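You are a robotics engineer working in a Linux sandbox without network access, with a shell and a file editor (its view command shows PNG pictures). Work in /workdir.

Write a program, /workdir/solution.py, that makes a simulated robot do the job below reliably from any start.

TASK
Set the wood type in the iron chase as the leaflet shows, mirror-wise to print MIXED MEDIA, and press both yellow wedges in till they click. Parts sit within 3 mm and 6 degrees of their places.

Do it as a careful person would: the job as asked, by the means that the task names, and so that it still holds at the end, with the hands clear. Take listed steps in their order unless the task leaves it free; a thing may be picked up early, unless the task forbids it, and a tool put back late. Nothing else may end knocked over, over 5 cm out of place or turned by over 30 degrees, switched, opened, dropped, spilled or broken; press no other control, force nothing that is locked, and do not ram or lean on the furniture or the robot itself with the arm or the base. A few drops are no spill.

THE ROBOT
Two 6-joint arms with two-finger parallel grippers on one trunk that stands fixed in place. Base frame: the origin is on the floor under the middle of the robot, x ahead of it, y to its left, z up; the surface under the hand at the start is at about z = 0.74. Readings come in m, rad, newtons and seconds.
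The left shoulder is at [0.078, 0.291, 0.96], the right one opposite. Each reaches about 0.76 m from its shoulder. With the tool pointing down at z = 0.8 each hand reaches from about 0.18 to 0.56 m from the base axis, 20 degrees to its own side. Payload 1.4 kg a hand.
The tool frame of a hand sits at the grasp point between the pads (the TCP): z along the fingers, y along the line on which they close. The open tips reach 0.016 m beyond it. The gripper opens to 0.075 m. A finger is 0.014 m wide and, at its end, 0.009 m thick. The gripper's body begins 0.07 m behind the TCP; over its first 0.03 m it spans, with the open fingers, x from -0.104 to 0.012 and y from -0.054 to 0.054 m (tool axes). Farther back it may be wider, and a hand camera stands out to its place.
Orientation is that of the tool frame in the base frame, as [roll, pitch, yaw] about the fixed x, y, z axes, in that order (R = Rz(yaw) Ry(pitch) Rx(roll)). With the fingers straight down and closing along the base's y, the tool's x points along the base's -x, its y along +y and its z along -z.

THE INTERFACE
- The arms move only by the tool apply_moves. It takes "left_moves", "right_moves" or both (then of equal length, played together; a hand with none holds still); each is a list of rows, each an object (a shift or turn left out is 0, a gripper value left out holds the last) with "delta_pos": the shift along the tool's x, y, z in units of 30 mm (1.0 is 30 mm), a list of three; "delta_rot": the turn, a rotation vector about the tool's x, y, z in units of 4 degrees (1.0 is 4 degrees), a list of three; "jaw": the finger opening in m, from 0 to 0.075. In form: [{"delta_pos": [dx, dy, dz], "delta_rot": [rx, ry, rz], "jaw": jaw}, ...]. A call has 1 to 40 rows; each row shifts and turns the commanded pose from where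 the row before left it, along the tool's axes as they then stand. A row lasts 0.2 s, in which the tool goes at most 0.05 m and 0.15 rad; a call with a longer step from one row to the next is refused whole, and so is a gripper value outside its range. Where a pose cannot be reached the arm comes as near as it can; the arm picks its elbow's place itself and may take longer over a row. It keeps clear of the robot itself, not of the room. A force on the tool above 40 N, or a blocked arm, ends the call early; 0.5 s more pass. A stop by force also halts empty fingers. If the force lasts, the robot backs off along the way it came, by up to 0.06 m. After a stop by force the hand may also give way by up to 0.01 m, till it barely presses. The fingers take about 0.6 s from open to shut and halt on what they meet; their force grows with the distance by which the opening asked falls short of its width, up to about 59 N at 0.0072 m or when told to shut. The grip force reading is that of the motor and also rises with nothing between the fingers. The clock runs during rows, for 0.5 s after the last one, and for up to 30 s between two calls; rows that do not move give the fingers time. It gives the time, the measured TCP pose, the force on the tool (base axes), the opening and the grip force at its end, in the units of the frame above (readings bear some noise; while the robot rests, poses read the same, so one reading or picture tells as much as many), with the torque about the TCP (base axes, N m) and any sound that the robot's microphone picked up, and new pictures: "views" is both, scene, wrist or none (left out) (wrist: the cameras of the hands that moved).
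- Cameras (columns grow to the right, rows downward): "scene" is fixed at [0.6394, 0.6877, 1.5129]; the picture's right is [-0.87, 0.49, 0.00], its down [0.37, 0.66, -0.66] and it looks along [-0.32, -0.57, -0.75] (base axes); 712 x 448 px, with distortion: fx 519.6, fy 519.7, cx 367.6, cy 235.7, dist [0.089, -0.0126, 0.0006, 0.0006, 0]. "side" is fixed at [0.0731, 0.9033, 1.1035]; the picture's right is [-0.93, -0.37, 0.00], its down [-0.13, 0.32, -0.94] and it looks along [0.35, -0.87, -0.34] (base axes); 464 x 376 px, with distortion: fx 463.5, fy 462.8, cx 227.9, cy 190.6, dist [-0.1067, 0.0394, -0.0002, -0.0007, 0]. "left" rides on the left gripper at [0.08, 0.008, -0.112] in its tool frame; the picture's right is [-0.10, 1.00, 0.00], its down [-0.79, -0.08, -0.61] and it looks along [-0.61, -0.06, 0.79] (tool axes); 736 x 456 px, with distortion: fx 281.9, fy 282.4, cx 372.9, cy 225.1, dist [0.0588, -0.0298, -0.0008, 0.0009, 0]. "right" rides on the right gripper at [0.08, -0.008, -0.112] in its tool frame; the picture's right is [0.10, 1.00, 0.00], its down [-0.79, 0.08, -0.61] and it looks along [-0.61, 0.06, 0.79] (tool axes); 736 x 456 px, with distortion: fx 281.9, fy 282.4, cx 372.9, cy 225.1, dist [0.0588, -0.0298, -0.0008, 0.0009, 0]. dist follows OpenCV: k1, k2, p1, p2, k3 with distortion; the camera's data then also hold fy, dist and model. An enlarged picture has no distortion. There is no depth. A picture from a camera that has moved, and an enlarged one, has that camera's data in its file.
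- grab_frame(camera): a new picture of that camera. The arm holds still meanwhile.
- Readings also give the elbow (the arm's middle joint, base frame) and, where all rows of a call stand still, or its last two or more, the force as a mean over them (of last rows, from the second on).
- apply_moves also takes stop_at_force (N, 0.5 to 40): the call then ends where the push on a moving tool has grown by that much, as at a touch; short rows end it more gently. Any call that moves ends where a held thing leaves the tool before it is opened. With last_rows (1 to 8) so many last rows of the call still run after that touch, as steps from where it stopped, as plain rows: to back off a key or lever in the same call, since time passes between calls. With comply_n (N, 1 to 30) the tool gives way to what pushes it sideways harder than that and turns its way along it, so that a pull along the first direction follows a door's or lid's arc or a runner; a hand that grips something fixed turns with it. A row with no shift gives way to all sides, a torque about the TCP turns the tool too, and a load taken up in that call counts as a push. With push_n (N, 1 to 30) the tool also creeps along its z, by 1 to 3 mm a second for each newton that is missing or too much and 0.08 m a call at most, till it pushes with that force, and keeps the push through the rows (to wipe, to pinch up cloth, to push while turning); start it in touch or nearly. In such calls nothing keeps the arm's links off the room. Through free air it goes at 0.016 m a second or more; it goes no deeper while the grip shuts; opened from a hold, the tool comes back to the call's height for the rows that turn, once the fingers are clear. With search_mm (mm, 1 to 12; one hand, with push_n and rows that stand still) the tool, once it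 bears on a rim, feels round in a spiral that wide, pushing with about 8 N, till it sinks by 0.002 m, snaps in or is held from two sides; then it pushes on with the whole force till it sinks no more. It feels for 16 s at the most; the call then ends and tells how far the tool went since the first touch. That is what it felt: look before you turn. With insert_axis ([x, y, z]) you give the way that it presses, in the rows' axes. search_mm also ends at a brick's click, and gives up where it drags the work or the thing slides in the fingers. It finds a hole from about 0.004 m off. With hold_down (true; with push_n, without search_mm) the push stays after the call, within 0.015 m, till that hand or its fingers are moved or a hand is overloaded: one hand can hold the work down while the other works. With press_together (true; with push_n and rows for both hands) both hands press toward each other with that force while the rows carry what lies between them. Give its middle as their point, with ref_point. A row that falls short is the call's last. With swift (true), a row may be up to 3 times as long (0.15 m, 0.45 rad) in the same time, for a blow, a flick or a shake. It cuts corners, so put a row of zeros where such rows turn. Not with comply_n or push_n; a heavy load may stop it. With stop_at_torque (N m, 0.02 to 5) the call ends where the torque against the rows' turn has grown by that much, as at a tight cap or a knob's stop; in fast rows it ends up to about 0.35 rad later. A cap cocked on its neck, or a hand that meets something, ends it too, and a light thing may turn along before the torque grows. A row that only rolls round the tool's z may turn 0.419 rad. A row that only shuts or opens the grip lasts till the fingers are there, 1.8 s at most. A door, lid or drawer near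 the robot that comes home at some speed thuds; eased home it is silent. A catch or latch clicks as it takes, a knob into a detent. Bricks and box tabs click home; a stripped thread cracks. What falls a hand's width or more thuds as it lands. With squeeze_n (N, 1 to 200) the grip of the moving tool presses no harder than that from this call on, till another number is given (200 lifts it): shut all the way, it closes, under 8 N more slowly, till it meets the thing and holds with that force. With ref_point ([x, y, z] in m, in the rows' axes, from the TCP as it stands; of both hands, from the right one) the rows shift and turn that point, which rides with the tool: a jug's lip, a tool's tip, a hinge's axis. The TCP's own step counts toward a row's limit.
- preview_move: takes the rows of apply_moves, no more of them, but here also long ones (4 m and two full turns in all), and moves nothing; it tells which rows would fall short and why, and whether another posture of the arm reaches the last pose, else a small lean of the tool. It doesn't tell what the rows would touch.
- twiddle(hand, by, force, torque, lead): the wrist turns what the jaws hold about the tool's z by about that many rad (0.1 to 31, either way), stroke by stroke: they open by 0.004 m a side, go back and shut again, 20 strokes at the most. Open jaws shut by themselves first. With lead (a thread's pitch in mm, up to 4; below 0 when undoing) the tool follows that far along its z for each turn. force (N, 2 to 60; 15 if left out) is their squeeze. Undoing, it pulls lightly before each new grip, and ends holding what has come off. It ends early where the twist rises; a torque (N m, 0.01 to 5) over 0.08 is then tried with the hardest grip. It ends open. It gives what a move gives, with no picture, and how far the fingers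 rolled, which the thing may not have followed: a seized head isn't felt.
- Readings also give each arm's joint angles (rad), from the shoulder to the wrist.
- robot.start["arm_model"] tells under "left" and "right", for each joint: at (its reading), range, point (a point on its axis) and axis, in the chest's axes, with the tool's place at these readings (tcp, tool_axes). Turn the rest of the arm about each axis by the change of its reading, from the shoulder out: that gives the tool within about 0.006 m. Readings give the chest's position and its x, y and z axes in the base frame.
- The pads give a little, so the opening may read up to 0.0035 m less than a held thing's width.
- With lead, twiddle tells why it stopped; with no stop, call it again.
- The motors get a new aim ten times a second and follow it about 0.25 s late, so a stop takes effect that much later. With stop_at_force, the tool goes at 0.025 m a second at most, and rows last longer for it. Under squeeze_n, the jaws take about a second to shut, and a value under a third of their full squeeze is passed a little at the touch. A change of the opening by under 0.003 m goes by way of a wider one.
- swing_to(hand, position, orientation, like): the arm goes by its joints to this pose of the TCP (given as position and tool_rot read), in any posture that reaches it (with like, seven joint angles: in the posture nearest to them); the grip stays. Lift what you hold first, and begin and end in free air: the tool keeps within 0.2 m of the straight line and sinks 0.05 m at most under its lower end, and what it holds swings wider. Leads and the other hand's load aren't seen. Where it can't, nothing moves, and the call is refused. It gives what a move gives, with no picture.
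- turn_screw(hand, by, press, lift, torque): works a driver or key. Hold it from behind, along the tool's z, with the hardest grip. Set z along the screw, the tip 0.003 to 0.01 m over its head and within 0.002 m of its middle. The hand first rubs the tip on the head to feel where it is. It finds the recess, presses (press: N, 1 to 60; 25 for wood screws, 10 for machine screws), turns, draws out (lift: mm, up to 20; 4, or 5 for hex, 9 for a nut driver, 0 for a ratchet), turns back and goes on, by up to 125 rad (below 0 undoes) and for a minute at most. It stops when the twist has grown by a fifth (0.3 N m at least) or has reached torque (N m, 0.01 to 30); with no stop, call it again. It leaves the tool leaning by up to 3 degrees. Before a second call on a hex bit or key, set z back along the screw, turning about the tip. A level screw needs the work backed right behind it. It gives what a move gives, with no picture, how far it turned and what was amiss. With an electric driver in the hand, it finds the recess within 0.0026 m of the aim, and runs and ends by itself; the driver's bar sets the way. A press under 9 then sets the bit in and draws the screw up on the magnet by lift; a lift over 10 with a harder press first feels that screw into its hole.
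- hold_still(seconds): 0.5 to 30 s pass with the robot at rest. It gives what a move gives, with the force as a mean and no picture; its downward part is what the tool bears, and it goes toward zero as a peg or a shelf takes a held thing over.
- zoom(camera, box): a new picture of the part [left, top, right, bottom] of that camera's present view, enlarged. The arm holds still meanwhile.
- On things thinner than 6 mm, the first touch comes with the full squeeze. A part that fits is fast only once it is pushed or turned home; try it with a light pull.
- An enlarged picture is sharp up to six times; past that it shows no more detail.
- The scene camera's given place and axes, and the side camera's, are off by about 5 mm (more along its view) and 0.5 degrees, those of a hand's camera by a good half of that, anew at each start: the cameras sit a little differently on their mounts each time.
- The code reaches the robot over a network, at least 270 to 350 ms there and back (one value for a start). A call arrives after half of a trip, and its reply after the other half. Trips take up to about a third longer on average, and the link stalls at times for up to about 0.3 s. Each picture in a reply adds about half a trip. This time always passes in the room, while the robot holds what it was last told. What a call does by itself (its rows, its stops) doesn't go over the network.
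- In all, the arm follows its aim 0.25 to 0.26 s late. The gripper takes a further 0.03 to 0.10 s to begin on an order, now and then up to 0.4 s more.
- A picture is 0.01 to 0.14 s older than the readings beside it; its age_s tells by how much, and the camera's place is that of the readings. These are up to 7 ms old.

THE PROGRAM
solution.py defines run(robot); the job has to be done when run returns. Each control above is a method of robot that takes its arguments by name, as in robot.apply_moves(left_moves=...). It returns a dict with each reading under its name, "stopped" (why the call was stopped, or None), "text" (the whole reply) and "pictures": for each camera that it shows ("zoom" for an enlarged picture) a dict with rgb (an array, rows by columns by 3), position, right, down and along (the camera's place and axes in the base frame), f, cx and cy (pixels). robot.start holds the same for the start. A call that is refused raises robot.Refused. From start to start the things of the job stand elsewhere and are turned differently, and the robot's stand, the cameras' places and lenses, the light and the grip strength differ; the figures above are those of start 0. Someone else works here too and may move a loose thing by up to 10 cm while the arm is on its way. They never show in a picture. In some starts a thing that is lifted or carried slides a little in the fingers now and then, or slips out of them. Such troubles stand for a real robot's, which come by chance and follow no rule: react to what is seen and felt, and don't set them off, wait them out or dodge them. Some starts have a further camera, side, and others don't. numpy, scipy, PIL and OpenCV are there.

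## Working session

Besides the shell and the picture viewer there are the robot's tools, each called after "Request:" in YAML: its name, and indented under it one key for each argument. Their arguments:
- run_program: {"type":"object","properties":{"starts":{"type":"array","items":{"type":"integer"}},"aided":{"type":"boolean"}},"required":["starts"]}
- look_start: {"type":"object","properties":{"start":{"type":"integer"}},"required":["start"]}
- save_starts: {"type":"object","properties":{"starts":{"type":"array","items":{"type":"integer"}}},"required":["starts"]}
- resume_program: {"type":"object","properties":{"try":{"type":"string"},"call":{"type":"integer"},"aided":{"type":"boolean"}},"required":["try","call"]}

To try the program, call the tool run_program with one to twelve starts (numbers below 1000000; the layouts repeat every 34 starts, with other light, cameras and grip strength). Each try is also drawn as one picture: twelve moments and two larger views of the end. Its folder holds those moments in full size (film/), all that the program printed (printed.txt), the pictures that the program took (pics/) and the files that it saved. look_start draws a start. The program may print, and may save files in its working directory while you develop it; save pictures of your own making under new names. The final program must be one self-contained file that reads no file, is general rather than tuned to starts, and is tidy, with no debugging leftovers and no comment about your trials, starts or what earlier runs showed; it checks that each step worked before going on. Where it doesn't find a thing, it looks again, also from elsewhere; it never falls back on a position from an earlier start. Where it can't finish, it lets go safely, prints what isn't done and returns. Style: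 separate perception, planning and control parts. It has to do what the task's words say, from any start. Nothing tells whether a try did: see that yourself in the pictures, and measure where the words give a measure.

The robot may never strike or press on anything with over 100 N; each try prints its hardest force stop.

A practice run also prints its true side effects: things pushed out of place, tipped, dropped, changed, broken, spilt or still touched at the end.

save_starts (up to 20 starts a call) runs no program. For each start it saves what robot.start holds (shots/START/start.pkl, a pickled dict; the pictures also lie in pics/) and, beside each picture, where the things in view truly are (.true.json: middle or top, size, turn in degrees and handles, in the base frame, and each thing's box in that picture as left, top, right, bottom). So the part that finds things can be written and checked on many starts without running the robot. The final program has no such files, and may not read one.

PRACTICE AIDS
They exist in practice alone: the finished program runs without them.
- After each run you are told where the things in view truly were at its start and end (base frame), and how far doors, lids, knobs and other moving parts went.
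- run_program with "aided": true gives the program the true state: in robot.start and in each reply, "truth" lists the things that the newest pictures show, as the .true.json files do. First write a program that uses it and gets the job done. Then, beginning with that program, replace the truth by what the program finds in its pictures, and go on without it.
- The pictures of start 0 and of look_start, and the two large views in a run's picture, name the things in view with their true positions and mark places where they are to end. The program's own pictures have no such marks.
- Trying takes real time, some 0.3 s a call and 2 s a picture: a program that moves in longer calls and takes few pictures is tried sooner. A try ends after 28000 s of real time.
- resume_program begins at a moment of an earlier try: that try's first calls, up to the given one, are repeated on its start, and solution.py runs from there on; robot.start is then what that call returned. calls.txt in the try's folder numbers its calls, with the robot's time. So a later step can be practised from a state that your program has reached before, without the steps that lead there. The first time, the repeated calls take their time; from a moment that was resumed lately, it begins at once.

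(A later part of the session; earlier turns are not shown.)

```bash
cd /workdir; cat src/c_edges.py src/d_search.py
```

```text
# ======================================================================================
# Perception: fitting the edges of a known shape to a picture
# ======================================================================================

class Picture:
    """A picture with its lens, the camera's pose, and a mask of what the hand hides."""

    def __init__(self, data):
        self.rgb = cv2.GaussianBlur(np.asarray(data["rgb"], np.float32), (0, 0), 0.7)
        self.focal = np.array([data["f"], data.get("fy", data["f"])], float)
        self.centre = np.array([data["cx"], data["cy"]], float)
        self.dist = np.array(data.get("dist", np.zeros(5)), float)
        axes = np.array([data["right"], data["down"], data["along"]], float).T
        self.camera = pose(data["position"], Rotation.from_matrix(axes).as_matrix())
        self.hidden = np.zeros(self.rgb.shape[:2], np.uint8)
        self.slopes = {}

    def project(self, points):
        local = (points - self.camera[:3, 3]) @ self.camera[:3, :3]
        flat = local[..., :2] / np.maximum(local[..., 2:], 1e-3)
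        if self.dist.any():
            k1, k2, p1, p2, k3 = self.dist
            x, y = flat[..., 0], flat[..., 1]
            r2 = np.minimum(x * x + y * y, 2.6)
            radial = 1 + r2 * (k1 + r2 * (k2 + r2 * k3))
            flat = np.stack([x * radial + 2 * p1 * x * y + p2 * (r2 + 2 * x * x),
                             y * radial + 2 * p2 * x * y + p1 * (r2 + 2 * y * y)], -1)
        return flat * self.focal + self.centre

    def point_at(self, pixel, height):
        """Where the ray through a pixel meets a level plane."""
        lens = np.array([[self.focal[0], 0, self.centre[0]], [0, self.focal[1], self.centre[1]], [0, 0, 1]])
        flat = cv2.undistortPoints(np.array([[pixel]], float), lens, self.dist)[0, 0]
        ray = self.camera[:3, :3] @ np.r_[flat, 1]
        return self.camera[:3, 3] + ray * (height - self.camera[2, 3]) / min(ray[2], -1e-3)

    def detail(self, point):
        """Pixels to a millimetre at a point."""
        return self.focal[0] * MM / max((point - self.camera[:3, 3]) @ self.camera[:3, 2], 0.02)

    def hide(self, hulls, margin=2):
        for corners in hulls:
            pixels = np.clip(self.project(corners), -4000, 4000).round().astype(np.int32)
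            cv2.fillConvexPoly(self.hidden, cv2.convexHull(pixels), 1)
        self.hidden = cv2.dilate(self.hidden, np.ones((2 * margin + 1,) * 2, np.uint8))

    def shows(self, pixels, border=3):
        height, width = self.hidden.shape
        u, v = pixels[..., 0], pixels[..., 1]
        inside = (u >= border) & (u < width - 1 - border) & (v >= border) & (v < height - 1 - border)
        rows = np.clip(v + 0.5, 0, height - 1).astype(int)
        columns = np.clip(u + 0.5, 0, width - 1).astype(int)
        return inside & (self.hidden[rows, columns] == 0)

    def sample(self, pixels):
        pixels = pixels.astype(np.float32)
        return cv2.remap(self.rgb, pixels[..., 0], pixels[..., 1], cv2.INTER_LINEAR,
                         borderMode=cv2.BORDER_REPLICATE)

    def colour_falls(self, shrink):
        """How the colours fall to the right and downward in the shrunk picture, for their brightness."""
        if shrink not in self.slopes:
            small = cv2.GaussianBlur(self.rgb, (0, 0), 1.1 * shrink)[::shrink, ::shrink]
            falls = np.dstack([cv2.Sobel(small, -1, 1, 0, ksize=1), cv2.Sobel(small, -1, 0, 1, ksize=1)])
            weight = (1.0 - self.hidden[::shrink, ::shrink]) / (small.mean(-1) + 25)
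            self.slopes[shrink] = (-falls * weight[..., None]).astype(np.float32)
        return self.slopes[shrink]


@dataclass
class Edges:
    """The edge points of a shape that a camera can see, and their share of all that face it."""
    index: np.ndarray
    point: np.ndarray
    pixel: np.ndarray
    across: np.ndarray
    colour: np.ndarray
    trust: np.ndarray
    share: float


def behind_boxes(points, eye, boxes):
    """Which points are hidden from the eye by one of the (pose, low corner, high corner) boxes."""
    hidden = np.zeros(len(points), bool)
    for frame, low, high in boxes:
        into = inverse(frame)
        start, ray = apply(into, points), (eye - points) @ into[:3, :3].T + 1e-12
        near, far = (low - start) / ray, (high - start) / ray
        enter, leave = np.minimum(near, far).max(1), np.maximum(near, far).min(1)
        hidden |= (leave > np.maximum(enter, 0)) & (enter < 1)
    return hidden


def visible_edges(picture, outline, frame, blockers=()):
    """The edges of an outline at the given pose that neither the hand nor one of the boxes hides."""
    eye = picture.camera[:3, 3]
    ray = unit(apply(inverse(frame), eye) - outline.point)
    first, second = (ray * outline.first).sum(1), (ray * outline.second).sum(1)
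    raised = outline.relief > 0
    crease = (first > 0) & (second > 0) & ~raised
    seen = np.where(crease, np.minimum(first, second) > 0.12, np.maximum(first, second) > 0)
    seen = np.where(raised, first > 0.15, seen)
    sharpness = (outline.first * outline.second).sum(1, keepdims=True)
    leaving = np.where(first[:, None] > 0, outline.second - sharpness * outline.first,
                       outline.first - sharpness * outline.second)
    side = unit(np.cross(outline.tangent, ray))
    side *= np.sign((side * leaving).sum(1, keepdims=True))
    between = outline.first + outline.second
    point = outline.point + outline.radius[:, None] * (np.where(crease[:, None], unit(between), side) - between)
    point = point - (outline.relief * (second > 0))[:, None] * outline.first
    placed = apply(frame, point)
    pixel = picture.project(placed)
    trust = np.where(crease, outline.crease_trust, outline.trust)
    whole = trust[seen].sum()
    seen &= picture.shows(pixel)
    cargo = [(frame @ place, low, high) for place, low, high in outline.cargo]
    seen[seen] = ~behind_boxes(placed[seen], eye, [*blockers, *cargo])
    point, pixel, placed = point[seen], pixel[seen], placed[seen]
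    along = unit(picture.project(placed + 0.2 * MM * outline.tangent[seen] @ frame[:3, :3].T) - pixel)
    across = along[:, ::-1] * (1, -1)
    outside = picture.project(placed + 0.2 * MM * side[seen] @ frame[:3, :3].T) - pixel
    across *= np.sign((across * outside).sum(1, keepdims=True))
    colour = np.where(crease[:, None], outline.crease_colour, outline.colour)[seen]
    return Edges(np.flatnonzero(seen), point, pixel, across, colour, trust[seen], trust[seen].sum() / max(whole, 1))


def edge_strength(fall, level, colour):
    """How well a fall of colour across an edge suits the expected one; no colour means any change."""
    expected = (fall * colour).sum(-1)
    anything = 0.6 * np.sqrt((fall * fall).mean(-1))
    return np.where(np.abs(colour).sum(-1) > 0, expected, anything) / (level + 25)


def find_edges(picture, edges, reach):
    """Looks across each edge point for the real edge: its offset in pixels and its strength, 0 to 1."""
    half = int(np.ceil(2 * reach)) + 2
    steps = np.arange(-half, half + 1.0)
    line = edges.pixel[:, None] + steps[:, None] * edges.across[:, None]
    along = edges.across[:, None, ::-1] * (1, -1)
    profile = (picture.sample(line - along) + picture.sample(line) + picture.sample(line + along)) / 3
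    level = (profile[:, :-2] + profile[:, 2:]).mean(-1) / 2
    fall = profile[:, :-2] - profile[:, 2:]
    steps = steps[1:-1]
    raw = edge_strength(fall, 75.0, edges.colour[:, None])
    strength = np.maximum(raw, 0) * 100 / (level + 25)
    strength = strength / (strength + 0.12)
    peak = (raw[:, 1:-1] >= raw[:, :-2]) & (raw[:, 1:-1] > raw[:, 2:]) & picture.shows(line[:, 2:-2], 0)
    merit = peak * strength[:, 1:-1] ** 2 * np.exp(-0.5 * (steps[1:-1] / reach) ** 2)
    best, rows = merit.argmax(1) + 1, np.arange(len(merit))
    before, here, after = raw[rows, best - 1], raw[rows, best], raw[rows, best + 1]
    fraction = np.clip(0.5 * (after - before) / np.maximum(2 * here - before - after, 1e-9), -0.5, 0.5)
    return steps[best] + fraction, strength[rows, best] * (merit.max(1) > 0)


def edge_slopes(picture, edges, frame):
    """Pixels by which each edge point moves across itself for each part of a twist of the shape."""
    placed = apply(frame, edges.point)
    gradient = np.stack([((picture.project(placed + 1e-5 * axis) - edges.pixel) * edges.across).sum(1) / 1e-5
                         for axis in (X, Y, Z)], 1) @ frame[:3, :3]
    return np.c_[gradient, np.cross(edges.point, gradient)]


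def stiffness(shifts, angles):
    """Information matrix of a pose that is known within these millimetres and degrees."""
    spread = np.r_[np.broadcast_to(shifts, 3) * MM, np.broadcast_to(angles, 3) * DEG]
    return np.diag(spread ** -2.0)


@dataclass
class Fit:
    """A fitted pose, how well the visible edges agree with it (0 to 1), and what share of them is visible."""
    frame: np.ndarray
    score: float = 0.0
    share: float = 0.0
    covariance: np.ndarray = field(default_factory=lambda: np.eye(6))

    def spread(self):
        """The largest uncertainty of the place, in metres."""
        return float(np.sqrt(np.linalg.eigvalsh(self.covariance[:3, :3])[-1]))


def fit_outline(picture, outline, start, prior, belief, blockers=(), reaches=(5, 4, 3, 3, 2, 2, 1.5, 1.2, 1.2)):
    """Moves an outline from start onto its edges; belief says how firmly it is tied to the prior pose."""
    frame, information = start, belief
    for reach in reaches:
        edges = visible_edges(picture, outline, frame, blockers)
        if len(edges.point) < 12:
            return Fit(start)
        offset, strength = find_edges(picture, edges, reach)
        slopes = edge_slopes(picture, edges, frame)
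        base = edges.trust * strength ** 2 / (0.8 * reach) ** 2
        away, twist = to_twist(inverse(prior) @ frame), np.zeros(6)
        for width in (1.5 * reach, reach, 0.6 * reach, 0.5 * reach):
            weight = base / (1 + ((offset - slopes @ twist) / width) ** 2) ** 2
            information = slopes.T @ (weight[:, None] * slopes) + belief
            twist = np.linalg.solve(information, slopes.T @ (weight * offset) - belief @ away)
        frame = frame @ from_twist(twist)
    agreement = np.minimum(strength / 0.6, 1) * np.exp(-0.5 * ((offset - slopes @ twist) / 0.8) ** 2)
    return Fit(frame, float(np.average(agreement, weights=edges.trust)), edges.share, np.linalg.inv(information))


# ======================================================================================
# Perception: searching a picture
# ======================================================================================

CELL = 2.5 * MM
MAP_CORNER, MAP_SHAPE = np.array([0.10, -0.72]), (304, 576)
MAP_POINTS = MAP_CORNER + CELL * np.moveaxis(np.indices(MAP_SHAPE), 0, -1)
CLOSE_FIT, WIDE_FIT = (3, 2, 2, 1.5, 1.2, 1.2), (7, 5, 4, 3, 3, 2, 2, 1.5, 1.2, 1.2)


def overhead(picture, height):
    """The colours of a level plane on the map's grid, and the cells that the picture shows."""
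    points = np.dstack([MAP_POINTS, np.full(MAP_SHAPE, height)])
    pixels = picture.project(points)
    steep = unit(picture.camera[:3, 3] - points)[..., 2] > 0.35
    return picture.sample(pixels), picture.shows(pixels) & steep


def peaks(response, spacing, least):
    """Cells where the response is highest within the spacing, the strongest first."""
    size = int(spacing / CELL) * 2 + 1
    cells = np.argwhere((response >= cv2.dilate(response, np.ones((size, size)))) & (response > least))
    return sorted(map(tuple, cells), key=lambda cell: -response[cell])


def lumps(picture, region):
    """Points of the region where the colours are as busy as on a small part, the busiest first."""
    colours, seen = overhead(picture, MAT_TOP + 20 * MM)
    if not (seen & region).any():
        return []
    red, green, blue = np.moveaxis(colours, -1, 0)
    busy = np.max([np.abs(channel - cv2.GaussianBlur(channel, (0, 0), 4 * MM / CELL))
                   for channel in (red, 1.5 * blue - 0.75 * red, 1.5 * (green - blue))], 0)
    total, weight = (cv2.GaussianBlur((image * seen).astype(np.float32), (0, 0), 12 * MM / CELL) for image in (busy, 1))
    response = total / (weight + 0.05) / (np.median(colours[seen]) + 20) * (seen & region)
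    return [MAP_POINTS[cell] for cell in peaks(response.astype(np.float32), 16 * MM, 0.11)]


def strips(picture, region, length, width, height):
    """Poses of the three most marked reddish strips of this size in the region."""
    colours, seen = overhead(picture, MAT_TOP + height)
    redness = ((colours[..., 0] - colours[..., 1]) / (colours.sum(-1) + 30) * seen).astype(np.float32)
    side, across = max(MAP_SHAPE), round((width + 8 * MM) / CELL)
    best, best_angle = np.zeros(MAP_SHAPE, np.float32), np.zeros(MAP_SHAPE)
    for angle in range(0, 180, 5):
        spin = cv2.getRotationMatrix2D((MAP_SHAPE[1] / 2, MAP_SHAPE[0] / 2), angle, 1)
        spin[1, 2] += (side - MAP_SHAPE[0]) / 2
        turned = cv2.blur(cv2.warpAffine(redness, spin, (side, side)), (3, int(width / CELL) - 1))
        ridge = turned - np.maximum(np.roll(turned, across, 0), np.roll(turned, -across, 0))
        ridge = cv2.blur(np.sqrt(np.maximum(ridge - 0.02, 0)), (int(length / CELL), 1))
        ridge = cv2.warpAffine(ridge, spin, MAP_SHAPE[::-1], flags=cv2.WARP_INVERSE_MAP | cv2.INTER_LINEAR)
        best_angle[ridge > best] = 90 - angle
        best = np.maximum(best, ridge)
    return [shift(*MAP_POINTS[cell], MAT_TOP) @ turn(Z, best_angle[cell] * DEG)
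            for cell in peaks((best * region).astype(np.float32), 0.04, 0.15)[:3]]


def slide(picture, outline, frame, radius, blockers=(), heights=(0.0,), points=60):
    """The shift of an outline, level within the radius, that suits the picture best, and how well."""
    edges = visible_edges(picture, outline, frame, blockers)
    if edges.share < 0.2:
        return 0.0, frame
    shrink = max(1, round(1.2 * picture.detail(frame[:3, 3])))
    falls, some = picture.colour_falls(shrink), slice(None, None, max(1, len(edges.trust) // points))
    steps = np.linspace(-radius, radius, 2 * int(radius / (1.4 * MM)) + 1)
    shifts = np.stack(np.meshgrid(steps, steps, heights), -1).reshape(-1, 3)
    placed, pixel = apply(frame, edges.point[some]), edges.pixel[some, None]
    slopes = (picture.project(placed[:, None] + MM * np.eye(3)) - pixel) / MM
    columns, rows = np.moveaxis(((pixel + shifts @ slopes) / shrink + 0.5).astype(int), -1, 0)
    cells = np.clip(rows, 0, falls.shape[0] - 1) * falls.shape[1] + np.clip(columns, 0, falls.shape[1] - 1)
    plain = ~edges.colour[some].any(1)
    colour = np.where(plain[:, None], 0.2, edges.colour[some])
    weights = (edges.across[some, :, None] * colour[:, None]).reshape(-1, 6, 1).astype(np.float32)
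    strength = (falls.reshape(-1, 6).take(cells, 0) @ weights)[..., 0]
    strength[plain] = np.abs(strength[plain])
    total = edges.trust[some] @ (strength / (np.abs(strength) + 0.12)) / edges.trust[some].sum()
    return float(total.max()), pose(shifts[total.argmax()]) @ frame


def fit_kind(picture, kind, frame, belief, blockers=(), reaches=WIDE_FIT):
    """Fits a kind's outline; a wedge, whose edges any block could lend, must also be yellow."""
    fit = fit_outline(picture, kind.outline, frame, frame, belief, blockers, reaches)
    if kind is WEDGE:
        inside = apply(fit.frame, [(0, y * MM, 12 * MM) for y in (-10, -5, 0, 5, 10)]) + 7 * MM * Z
        _, green, blue = picture.sample(picture.project(inside)[None])[0].T
        fit.score *= np.sum(green - blue > np.maximum(0.34 * (green + blue), 70)) >= 2
    return fit


def best_fit(picture, guesses, radius, belief, blockers=(), keep=3):
    """The best of several (kind, pose) guesses: all are slid into place, the most promising are fitted."""
    slid = sorted(((*slide(picture, kind.outline, frame, radius, blockers), kind) for kind, frame in guesses),
                  key=lambda entry: -entry[0])
    fits = [(kind, fit_kind(picture, kind, frame, belief, blockers)) for _, frame, kind in slid[:keep]]
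    return max(fits, key=lambda entry: entry[1].score, default=(None, Fit(np.eye(4))))


def refit(picture, kind, frame, radius, belief, blockers=(), swing=0.0):
    """Finds a thing again near where it was, turned by up to the swing."""
    turns = np.arange(-(swing // (5 * DEG)), swing // (5 * DEG) + 1) * 5 * DEG
    guesses = [(kind, pose(frame[:3, 3], rotation(Z * angle) @ frame[:3, :3])) for angle in turns]
    return best_fit(picture, guesses, radius, belief, blockers, keep=2)[1]


def refit_long(picture, outline, frame, radius, belief, blockers=()):
    """Finds a long thing again: first by its long edges, then lengthwise by the few edges across it."""
    def merit(moved):
        edges = visible_edges(picture, outline, moved, blockers)
        if len(edges.index) == 0:
            return 0.0
        reach = max(1.0, 0.5 * picture.detail(moved[:3, 3]))
        offset, strength = find_edges(picture, edges, reach)
        crosswise = np.abs(outline.tangent[edges.index, 0]) < 0.5
        return (edges.trust * (strength * np.exp(-0.5 * (offset / reach) ** 2) - 0.15))[crosswise].sum()

    _, slid = slide(picture, outline, frame, radius, blockers, np.linspace(-0.6, 0.6, 7) * radius, 150)
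    fit = max((fit_outline(picture, outline, start, frame, belief, blockers, WIDE_FIT) for start in (frame, slid)),
              key=lambda fit: fit.score)
    level = fit.frame @ shift(-(inverse(frame) @ fit.frame)[0, 3])
    along = max(np.arange(-1.5 * radius, 1.5 * radius, MM), key=lambda x: merit(level @ shift(x)) - abs(x) / 0.03)
    return max(fit_outline(picture, outline, level @ shift(along), frame, belief, blockers, CLOSE_FIT), fit,
               key=lambda fit: fit.score)


def try_leaning(picture, kind, fit, blockers=()):
    """Fits a part once more from several leans, since it may rest on an edge."""
    top = shift(z=kind.size[2])
    for axis in (X, -X, Y, -Y):
        start = pose(apply(fit.frame, top[:3, 3]), rotation(axis * 12 * DEG) @ fit.frame[:3, :3]) @ inverse(top)
        other = fit_kind(picture, kind, start, stiffness(6, 8), blockers)
        fit = other if other.score > fit.score else fit
    return fit


def is_yellow(picture, point):
    around = np.c_[point + np.reshape(np.indices((7, 7)).T - 3, (-1, 2)) * 3 * MM, np.full(49, MAT_TOP + 15 * MM)]
    _, green, blue = picture.sample(picture.project(around)[None])[0].T
    return np.mean(green - blue > np.maximum(0.34 * (green + blue), 70)) > 0.15


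def identify(picture, point, kinds, blockers=()):
    """Which of the kinds lies near the point, and how."""
    yellow = is_yellow(picture, point)
    guesses = [(kind, shift(*point, MAT_TOP - MM) @ turn(Z, angle) @ rest)
               for kind in kinds if (kind is WEDGE) == yellow
               for rest in (kind.rests() if kind is WEDGE else [np.eye(4)])
               for angle in np.arange(0, (kind.period if rest[2, 2] > 0.9 else 2 * np.pi) - 0.01, 15 * DEG)]
    kind, fit = best_fit(picture, guesses, 14 * MM, stiffness(6, 6), blockers, keep=4)
    return kind, try_leaning(picture, kind, fit, blockers) if 0.45 < fit.score < 0.8 else fit


def squared_up(hold, square, kind):
    """A part's pose in the tool's frame once the pads have centred it and turned it square to them."""
    middle = kind.size * (0, 0, 0.5)
    roll = rotation_vector(hold[:3, :3] @ square[:3, :3].T)[1]
    return pose(apply(hold, middle) * (1, 0, 1), rotation(Y * roll) @ square[:3, :3]) @ pose(-middle)


def fit_held(picture, kind, tool, hold):
    """Fits a part between the pads, where it can only have slid along them or rolled between them."""
    across = np.abs(hold[1, :3]) > 0.7
    belief = stiffness(np.where(across, 1, 4), np.where(across, 1.5 if kind is BAR else 5, 1.5))
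    best = fit_kind(picture, kind, tool @ hold, belief)
    for roll, drop in itertools.product((0, -8, 8, -20, 20), (0, 5)):
        if best.score < 0.75:
            start = tool @ about(FINGERTIP - 4 * MM * Z, turn(Y, roll * DEG)) @ shift(z=drop * MM) @ hold
            best = max(best, refit(picture, kind, start, 6 * MM, belief), key=lambda fit: fit.score)
    return best


def find_chase(picture, region):
    marks = strips(picture, region, 0.06, 0.011, 0.017)
    guesses = [(CHASE, mark @ turn(Z, angle * DEG) @ inverse(RED_MARK))
               for mark in marks for angle in (-4, 0, 4, 176, 180, 184)]
    return best_fit(picture, guesses, 14 * MM, stiffness(20, 4))[1]


def find_bar(picture, region, blockers=()):
    guesses = [(BAR, strip @ shift(along) @ turn(Z, angle * DEG))
               for strip in strips(picture, region, 0.186, 0.018, 0.010)
               for along in (-0.025, 0, 0.025) for angle in (-2, 0, 2)]
    return best_fit(picture, guesses, 14 * MM, stiffness(6, (5, 3, 5)), blockers)[1]


def find_mount(data, side, gap):
    """Where the camera sits on the hand, from the fingers' edges in its picture."""
    picture = Picture(data)
    picture.camera = nominal_mount(side)
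    fit = fit_outline(picture, finger_outline(gap), np.eye(4), np.eye(4), stiffness(2.7, 0.3), reaches=WIDE_FIT)
    return Fit(inverse(fit.frame) @ picture.camera, fit.score)
```

```bash
cd /workdir; cat src/e_world.py src/f_kinematics.py src/g_calibration.py
```

```text
# ======================================================================================
# Perception: the table and what lies on it
# ======================================================================================

EVERYWHERE = np.ones(MAP_SHAPE, bool)
LEAFLET_SLOPE, SURE = 58 * DEG, 0.72


def share_of_views(views, test):
    """For each cell of the map, the share of the views showing it in which its colour passes the test."""
    passed = sum((test(*np.moveaxis(colours, -1, 0)) & seen).astype(float) for colours, seen in views)
    return passed / np.maximum(sum(seen.astype(float) for _, seen in views), 1)


class Table:
    """The mat, with its x axis toward the leaflet, and the leaflet's leaning stand as a box."""

    def __init__(self, pictures):
        views = [overhead(picture, MAT_TOP) for picture in pictures]
        self.green = share_of_views(views, lambda r, g, b: (g > 1.1 * r + 3) & (g > b))
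        mask = cv2.morphologyEx((self.green > 0.4).astype(np.uint8), cv2.MORPH_OPEN, np.ones((5, 5)))
        _, labels, stats, _ = cv2.connectedComponentsWithStats(cv2.dilate(mask, np.ones((15, 15))))
        cells = MAP_POINTS[(labels == 1 + stats[1:, cv2.CC_STAT_AREA].argmax()) & (mask > 0)]
        middle, size, angle = cv2.minAreaRect(cells.astype(np.float32))
        self.mat = shift(*middle, MAT_TOP) @ turn(Z, wrap(angle * DEG, np.pi / 2))
        self.half = np.sort(size) / 2
        ahead, aside = np.moveaxis((MAP_POINTS - middle) @ self.mat[:2, :2], -1, 0)
        white = share_of_views(views, lambda r, g, b: (b > 0.76 * r) & (r > 130) & (g < 1.1 * r)) > 0.4
        white = cv2.morphologyEx(white.astype(np.uint8), cv2.MORPH_OPEN, np.ones((5, 5))) > 0
        white &= (np.abs(ahead - self.half[0] - 0.04) < 0.06) & (np.abs(aside) < self.half[1])
        foot, left, right = self.half[0], self.half[1], -self.half[1]
        if white.sum() > 200:
            foot = np.percentile(ahead[white], 2)
            right, left = np.percentile(aside[white & (ahead < foot + 0.03)], (0.5, 99.5)) + (-0.02, 0.02)
        self.stand = (self.mat @ shift(foot) @ turn(Y, -LEAFLET_SLOPE),
                      np.array([-0.02, right, -0.3]), np.array([0.34, left, 0]))
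        behind = (ahead > foot + 5 * MM) & (aside > right - 0.06) & (aside < left + 0.06)
        self.region = (np.abs(ahead) < self.half[0] + 0.11) & (np.abs(aside) < self.half[1] + 0.11) & ~behind

    def inset(self, points):
        """How far points lie inside the mat's edge."""
        return (self.half - np.abs(apply(inverse(self.mat), points)[..., :2])).min(-1)


@dataclass(eq=False)
class Part:
    """A part, where it was last seen and how well, and the place in the chase that it has taken."""
    kind: Kind
    frame: np.ndarray
    quality: float = 0.0
    place: Place = None

    def middle(self):
        return apply(self.frame, self.kind.size * (0, 0, 0.5))

    def box(self, margin=0.0):
        return self.kind.box(self.frame, margin)

    def stance(self):
        """The frame under the part that is turned as the part is, but for quarter turns that bring z up."""
        up = np.abs(self.frame[2, :3]).argmax()
        z_axis = np.eye(3)[up] * np.sign(self.frame[2, up])
        y_axis = X if up == 1 else Y
        way = pose(matrix=np.c_[np.cross(y_axis, z_axis), y_axis, z_axis])
        size = np.abs(way[:3, :3]).T @ self.kind.size
        return shift(z=self.kind.size[2] / 2) @ way @ shift(z=-size[2] / 2), size


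def view_quality(picture, point):
    """Pixels to a millimetre on a level face at the point, in the direction where they are fewest."""
    return picture.detail(point) * max(unit(picture.camera[:3, 3] - point)[2], 0)


class World:
    """All that is known about the things on the table."""

    def __init__(self, table, chase):
        self.table, self.chase, self.parts = table, chase, []

    def missing(self):
        return NEEDED - Counter(part.kind for part in self.parts)

    def holder(self, place):
        return next((part for part in self.parts if part.place is place), None)

    def loose(self):
        return [part for part in self.parts if part.place is None]

    def forget(self, part):
        self.parts = [other for other in self.parts if other is not part]

    def height_of(self, part):
        """How far the highest corner of a part's underside is above the chase's floor."""
        corners = np.c_[rectangle(*part.kind.size[:2]), np.zeros(4)]
        return apply(inverse(self.chase) @ part.frame, corners)[:, 2].max() - BED_FLOOR

    def is_seated(self, part):
        """Whether a part stands on the chase's floor, so near its place that its neighbours will push it home."""
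        off = inverse(self.chase @ part.place.frame) @ part.frame
        sideways = 30 * MM if part.kind is BAR else 6 * MM
        return (self.height_of(part) < 6 * MM and abs(off[0, 3]) < 5 * MM and abs(off[1, 3]) < sideways
                and abs(wrap(heading(off), part.kind.period)) < 9 * DEG)

    def blockers(self, but=None):
        """Boxes that may hide edges from a camera."""
        walls = [(frame, low + 0.7 * MM, high - 0.7 * MM) for frame, low, high in chase_boxes(self.chase)[1:]]
        return walls + [part.box(-0.7 * MM) for part in self.parts if part is not but]

    def obstacles(self, but=None):
        """Boxes that the hand has to keep clear of; set type counts as deeper, so that no finger rubs along it."""
        return chase_boxes(self.chase) + [
            part.box(np.array([0, 3 * MM, 0]) if part.place and part.kind is not BAR else 0.0)
            for part in self.parts if part is not but]

    def inside(self):
        return [part for part in self.parts if part.place or box_distance(CHASE.box(self.chase), part.middle()) < 0]

    def fit_chase(self, picture, held=None, radius=12 * MM):
        into, inside = inverse(self.chase), [part for part in self.inside() if part is not held]
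        outline = CHASE.outline.carrying([part.kind.box(into @ part.frame, 0.5 * MM) for part in inside])
        blockers = [part.box(0.5 * MM) for part in self.parts if part not in inside]
        fit = refit_long(picture, outline, self.chase, radius, stiffness(5, 1.2), blockers)
        if fit.score < SURE:
            guess = find_chase(picture, self.table.region).frame
            fit = max(fit, refit_long(picture, outline, guess, radius, stiffness(5, 1.2), blockers),
                      key=lambda fit: fit.score)
        return fit

    def track_chase(self, picture, held=None):
        """Corrects the chase's pose, and with it that of the parts inside; False if it is not seen."""
        fit = self.fit_chase(picture, held)
        change = to_twist(inverse(self.chase) @ fit.frame)
        near = np.linalg.norm(change[:3]) < 10 * MM and np.linalg.norm(change[3:]) < 3 * DEG
        if fit.score < (0.6 if near else SURE) or fit.share < (0.15 if near else 0.3):
            return False
        for part in self.inside():
            if part is not held:
                part.frame = fit.frame @ inverse(self.chase) @ part.frame
        self.chase = fit.frame
        return True

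    def measure(self, picture, part):
        """Fits a part afresh near its known pose."""
        blockers = self.blockers(part)
        if part.kind is BAR:
            belief = stiffness((6, 4, 2), (0.7, 1.5, 3)) if part.place else stiffness((12, 6, 4), (3, 2, 4))
            return refit_long(picture, BAR.outline, part.frame, (5 if part.place else 14) * MM, belief, blockers)
        if part.place:
            return refit(picture, part.kind, part.frame, 6 * MM, stiffness(3, 3), blockers)
        fit = refit(picture, part.kind, part.frame, 16 * MM, stiffness(6, 4), blockers, swing=6 * DEG)
        return try_leaning(picture, part.kind, fit, blockers) if 0.4 < fit.score < 0.8 else fit

    def review(self, picture, parts):
        """Measures those of the parts that are in view, forgets any that has gone, and lists the ones seen."""
        seen = []
        for part in list(parts):
            quality = view_quality(picture, part.middle())
            share = visible_edges(picture, part.kind.outline, part.frame, self.blockers(part)).share
            if quality < min(0.8 * part.quality, 0.9) or share < 0.35:
                continue
            fit = self.measure(picture, part)
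            if fit.score > 0.62 and fit.share > 0.3:
                if quality > 0.7 * part.quality or distance(fit.frame, part.frame) > 8 * MM:
                    part.frame, part.quality = fit.frame, quality
                seen.append(part)
            elif quality > 0.7 and share > 0.6:
                self.forget(part)
        return seen

    def recognise(self, picture, part):
        """Tries all kinds and turns on a loose part; False if it has turned out to be of another kind."""
        if part.kind is not BAR:
            known = self.measure(picture, part)
            kind, fit = identify(picture, part.middle()[:2], SMALL_KINDS, self.blockers(part))
            if fit.score > max(known.score + 0.02, SURE) and fit.share > 0.5:
                if kind is not part.kind:
                    self.forget(part)
                    self.admit(picture, kind, fit)
                    return False
                part.frame = nearest_alike(kind, fit.frame, part.frame)
        return True

    def scan(self, picture):
        """Looks for the missing parts wherever the picture shows something that is not yet known."""
        if BAR in self.missing():
            self.admit(picture, BAR, find_bar(picture, self.table.region, self.blockers()))
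        for point in lumps(picture, self.table.region):
            spot, wanted = np.r_[point, MAT_TOP + 10 * MM], [kind for kind in self.missing() if kind is not BAR]
            known = any(box_distance(part.box(), spot) < 8 * MM for part in self.parts)
            if wanted and not known and view_quality(picture, spot) > 0.45:
                self.admit(picture, *identify(picture, point, wanted, self.blockers()))

    def admit(self, picture, kind, fit):
        if fit.score > SURE and fit.share > 0.55:
            part = Part(kind, fit.frame, view_quality(picture, fit.frame[:3, 3]))
            if all(box_distance(other.box(), part.middle()) > 0 for other in self.parts):
                self.parts.append(part)


# ======================================================================================
# Planning: the arm's kinematics
# ======================================================================================

SHOULDER_AXIS, SHOULDER_OUT, SHOULDER_HEIGHT = (0.06, 0.30), 0.02, 0.96
UPPER_ARM, FOREARM, FOREARM_BEND = 0.264, np.hypot(0.245, 0.06), np.arctan2(0.06, 0.245)
WRIST_LINK, WRIST_TO_TOOL = 0.074, np.array([0.044, 0.0, 0.1663])
PITCH_LIMIT, ROLL_LIMIT = 1.515, 2.04
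JOINT_DOUBT = np.array([1.0, 1.5, 1.5, 2.0, 2.0, 2.0]) * DEG
DOWN = np.diag([-1.0, 1.0, -1.0, 1.0])


def shoulder(side):
    return np.array([SHOULDER_AXIS[0], SIDES[side] * SHOULDER_AXIS[1], SHOULDER_HEIGHT])


def forward(side, joints):
    """Tool pose for the joints: swivel, shoulder, elbow, and the wrist's pitch, yaw and roll."""
    swivel, upper, elbow, pitch, yaw, roll = joints
    lower, tilt = upper + elbow - FOREARM_BEND, upper + elbow + pitch - np.pi
    out = SHOULDER_OUT + UPPER_ARM * np.sin(upper) + FOREARM * np.sin(lower) - WRIST_LINK * np.sin(tilt)
    up = UPPER_ARM * np.cos(upper) + FOREARM * np.cos(lower) - WRIST_LINK * np.cos(tilt)
    return (pose(shoulder(side)) @ turn(Z, swivel) @ shift(out, 0, up) @ turn(Y, tilt) @ turn(X, yaw)
            @ turn(Z, roll) @ DOWN @ pose(WRIST_TO_TOOL))


def solve(side, tools):
    """Joints for one tool pose or a stack of them, and by how much the arm could stretch further."""
    axes = tools[..., :3, :3]
    wrist = tools[..., :3, 3] - axes @ WRIST_TO_TOOL - shoulder(side)
    swivel = np.arctan2(wrist[..., 1], wrist[..., 0])
    cos, sin = np.cos(swivel)[..., None], np.sin(swivel)[..., None]
    outward = cos * axes[..., 0, :] + sin * axes[..., 1, :]
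    sideways = cos * axes[..., 1, :] - sin * axes[..., 0, :]
    tilt = np.arctan2(-outward[..., 2], -axes[..., 2, 2])
    yaw = np.arcsin(np.clip(sideways[..., 2], -1, 1))
    roll = np.arctan2(-sideways[..., 0], sideways[..., 1])
    out = np.hypot(wrist[..., 0], wrist[..., 1]) - SHOULDER_OUT + WRIST_LINK * np.sin(tilt)
    up = wrist[..., 2] + WRIST_LINK * np.cos(tilt)
    span = np.hypot(out, up)
    bend = np.arccos(np.clip((span ** 2 - UPPER_ARM ** 2 - FOREARM ** 2) / (2 * UPPER_ARM * FOREARM), -1, 1))
    upper = np.arctan2(out, up) - np.arctan2(FOREARM * np.sin(bend), UPPER_ARM + FOREARM * np.cos(bend))
    elbow = bend + FOREARM_BEND
    joints = np.stack([swivel, upper, elbow, tilt + np.pi - upper - elbow, yaw, roll], -1)
    return joints, UPPER_ARM + FOREARM - span


def jacobian(side, joints):
    """Shift and turn of the tool, in the base's axes, for each joint."""
    tool, columns = forward(side, joints), []
    for nudge in np.eye(6) * 1e-5:
        columns.append(difference(forward(side, joints + nudge), tool) / 1e-5)
    return np.array(columns).T


def difference(frame, other):
    """Shift and turn, in the base's axes, that lead from the other pose to this one."""
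    return np.r_[frame[:3, 3] - other[:3, 3], rotation_vector(frame[:3, :3] @ other[:3, :3].T)]


def displaced(frame, change):
    return pose(frame[:3, 3] + change[:3], rotation(change[3:]) @ frame[:3, :3])


def upright(x, y, z, yaw=0.0, pitch=0.0):
    """The tool pointing down with the camera toward -x, then pitched toward +x and turned by yaw."""
    return shift(x, y, z) @ turn(Z, yaw) @ turn(Y, -pitch) @ DOWN


def between(side, start, end, pace):
    """Poses that lead evenly by the joints from start to end, with the height changing evenly too."""
    first, last = solve(side, start)[0], solve(side, end)[0]
    sweep = jacobian(side, (first + last) / 2) @ (last - first)
    count = int(np.ceil(max(np.linalg.norm(sweep[:3]) / pace, np.linalg.norm(sweep[3:]) / min(0.11, 7 * pace), 1)))
    tools = []
    for part in np.arange(1, count + 1) / count:
        tools.append(forward(side, first + part * (last - first)))
        tools[-1][2, 3] = start[2, 3] + part * (end[2, 3] - start[2, 3])
    return tools


# ======================================================================================
# Perception: what the joints' readings are off by
# ======================================================================================

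@dataclass
class Sighting:
    """The chase as a hand's camera saw it: the joints' readings, and the chase in the tool's frame."""
    side: str
    joints: np.ndarray
    chase: np.ndarray
    covariance: np.ndarray


def calibrate(sightings):
    """Offsets of each arm's joints, and the chase's pose, with which all sightings agree on a level chase."""
    first = forward(sightings[0].side, sightings[0].joints) @ sightings[0].chase
    slack = np.linalg.inv(stiffness(2.0, 0.3))
    scales = [np.linalg.inv(np.linalg.cholesky(0.1 * seen.covariance + slack)) for seen in sightings]

    def unpack(values):
        return dict(zip(SIDES, values[:12].reshape(2, 6))), shift(*values[12:15]) @ turn(Z, values[15])

    def errors(values):
        offsets, frame = unpack(values)
        misses = [scale @ to_twist(inverse(forward(seen.side, seen.joints + offsets[seen.side]) @ seen.chase) @ frame)
                  for seen, scale in zip(sightings, scales)]
        return np.concatenate(misses + [values[:12] / np.tile(JOINT_DOUBT, 2), [(values[14] - MAT_TOP) / (1.5 * MM)]])

    return unpack(least_squares(errors, np.r_[np.zeros(12), first[:3, 3], heading(first)],
                                loss="soft_l1", f_scale=2.5, x_scale=0.01).x)
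```

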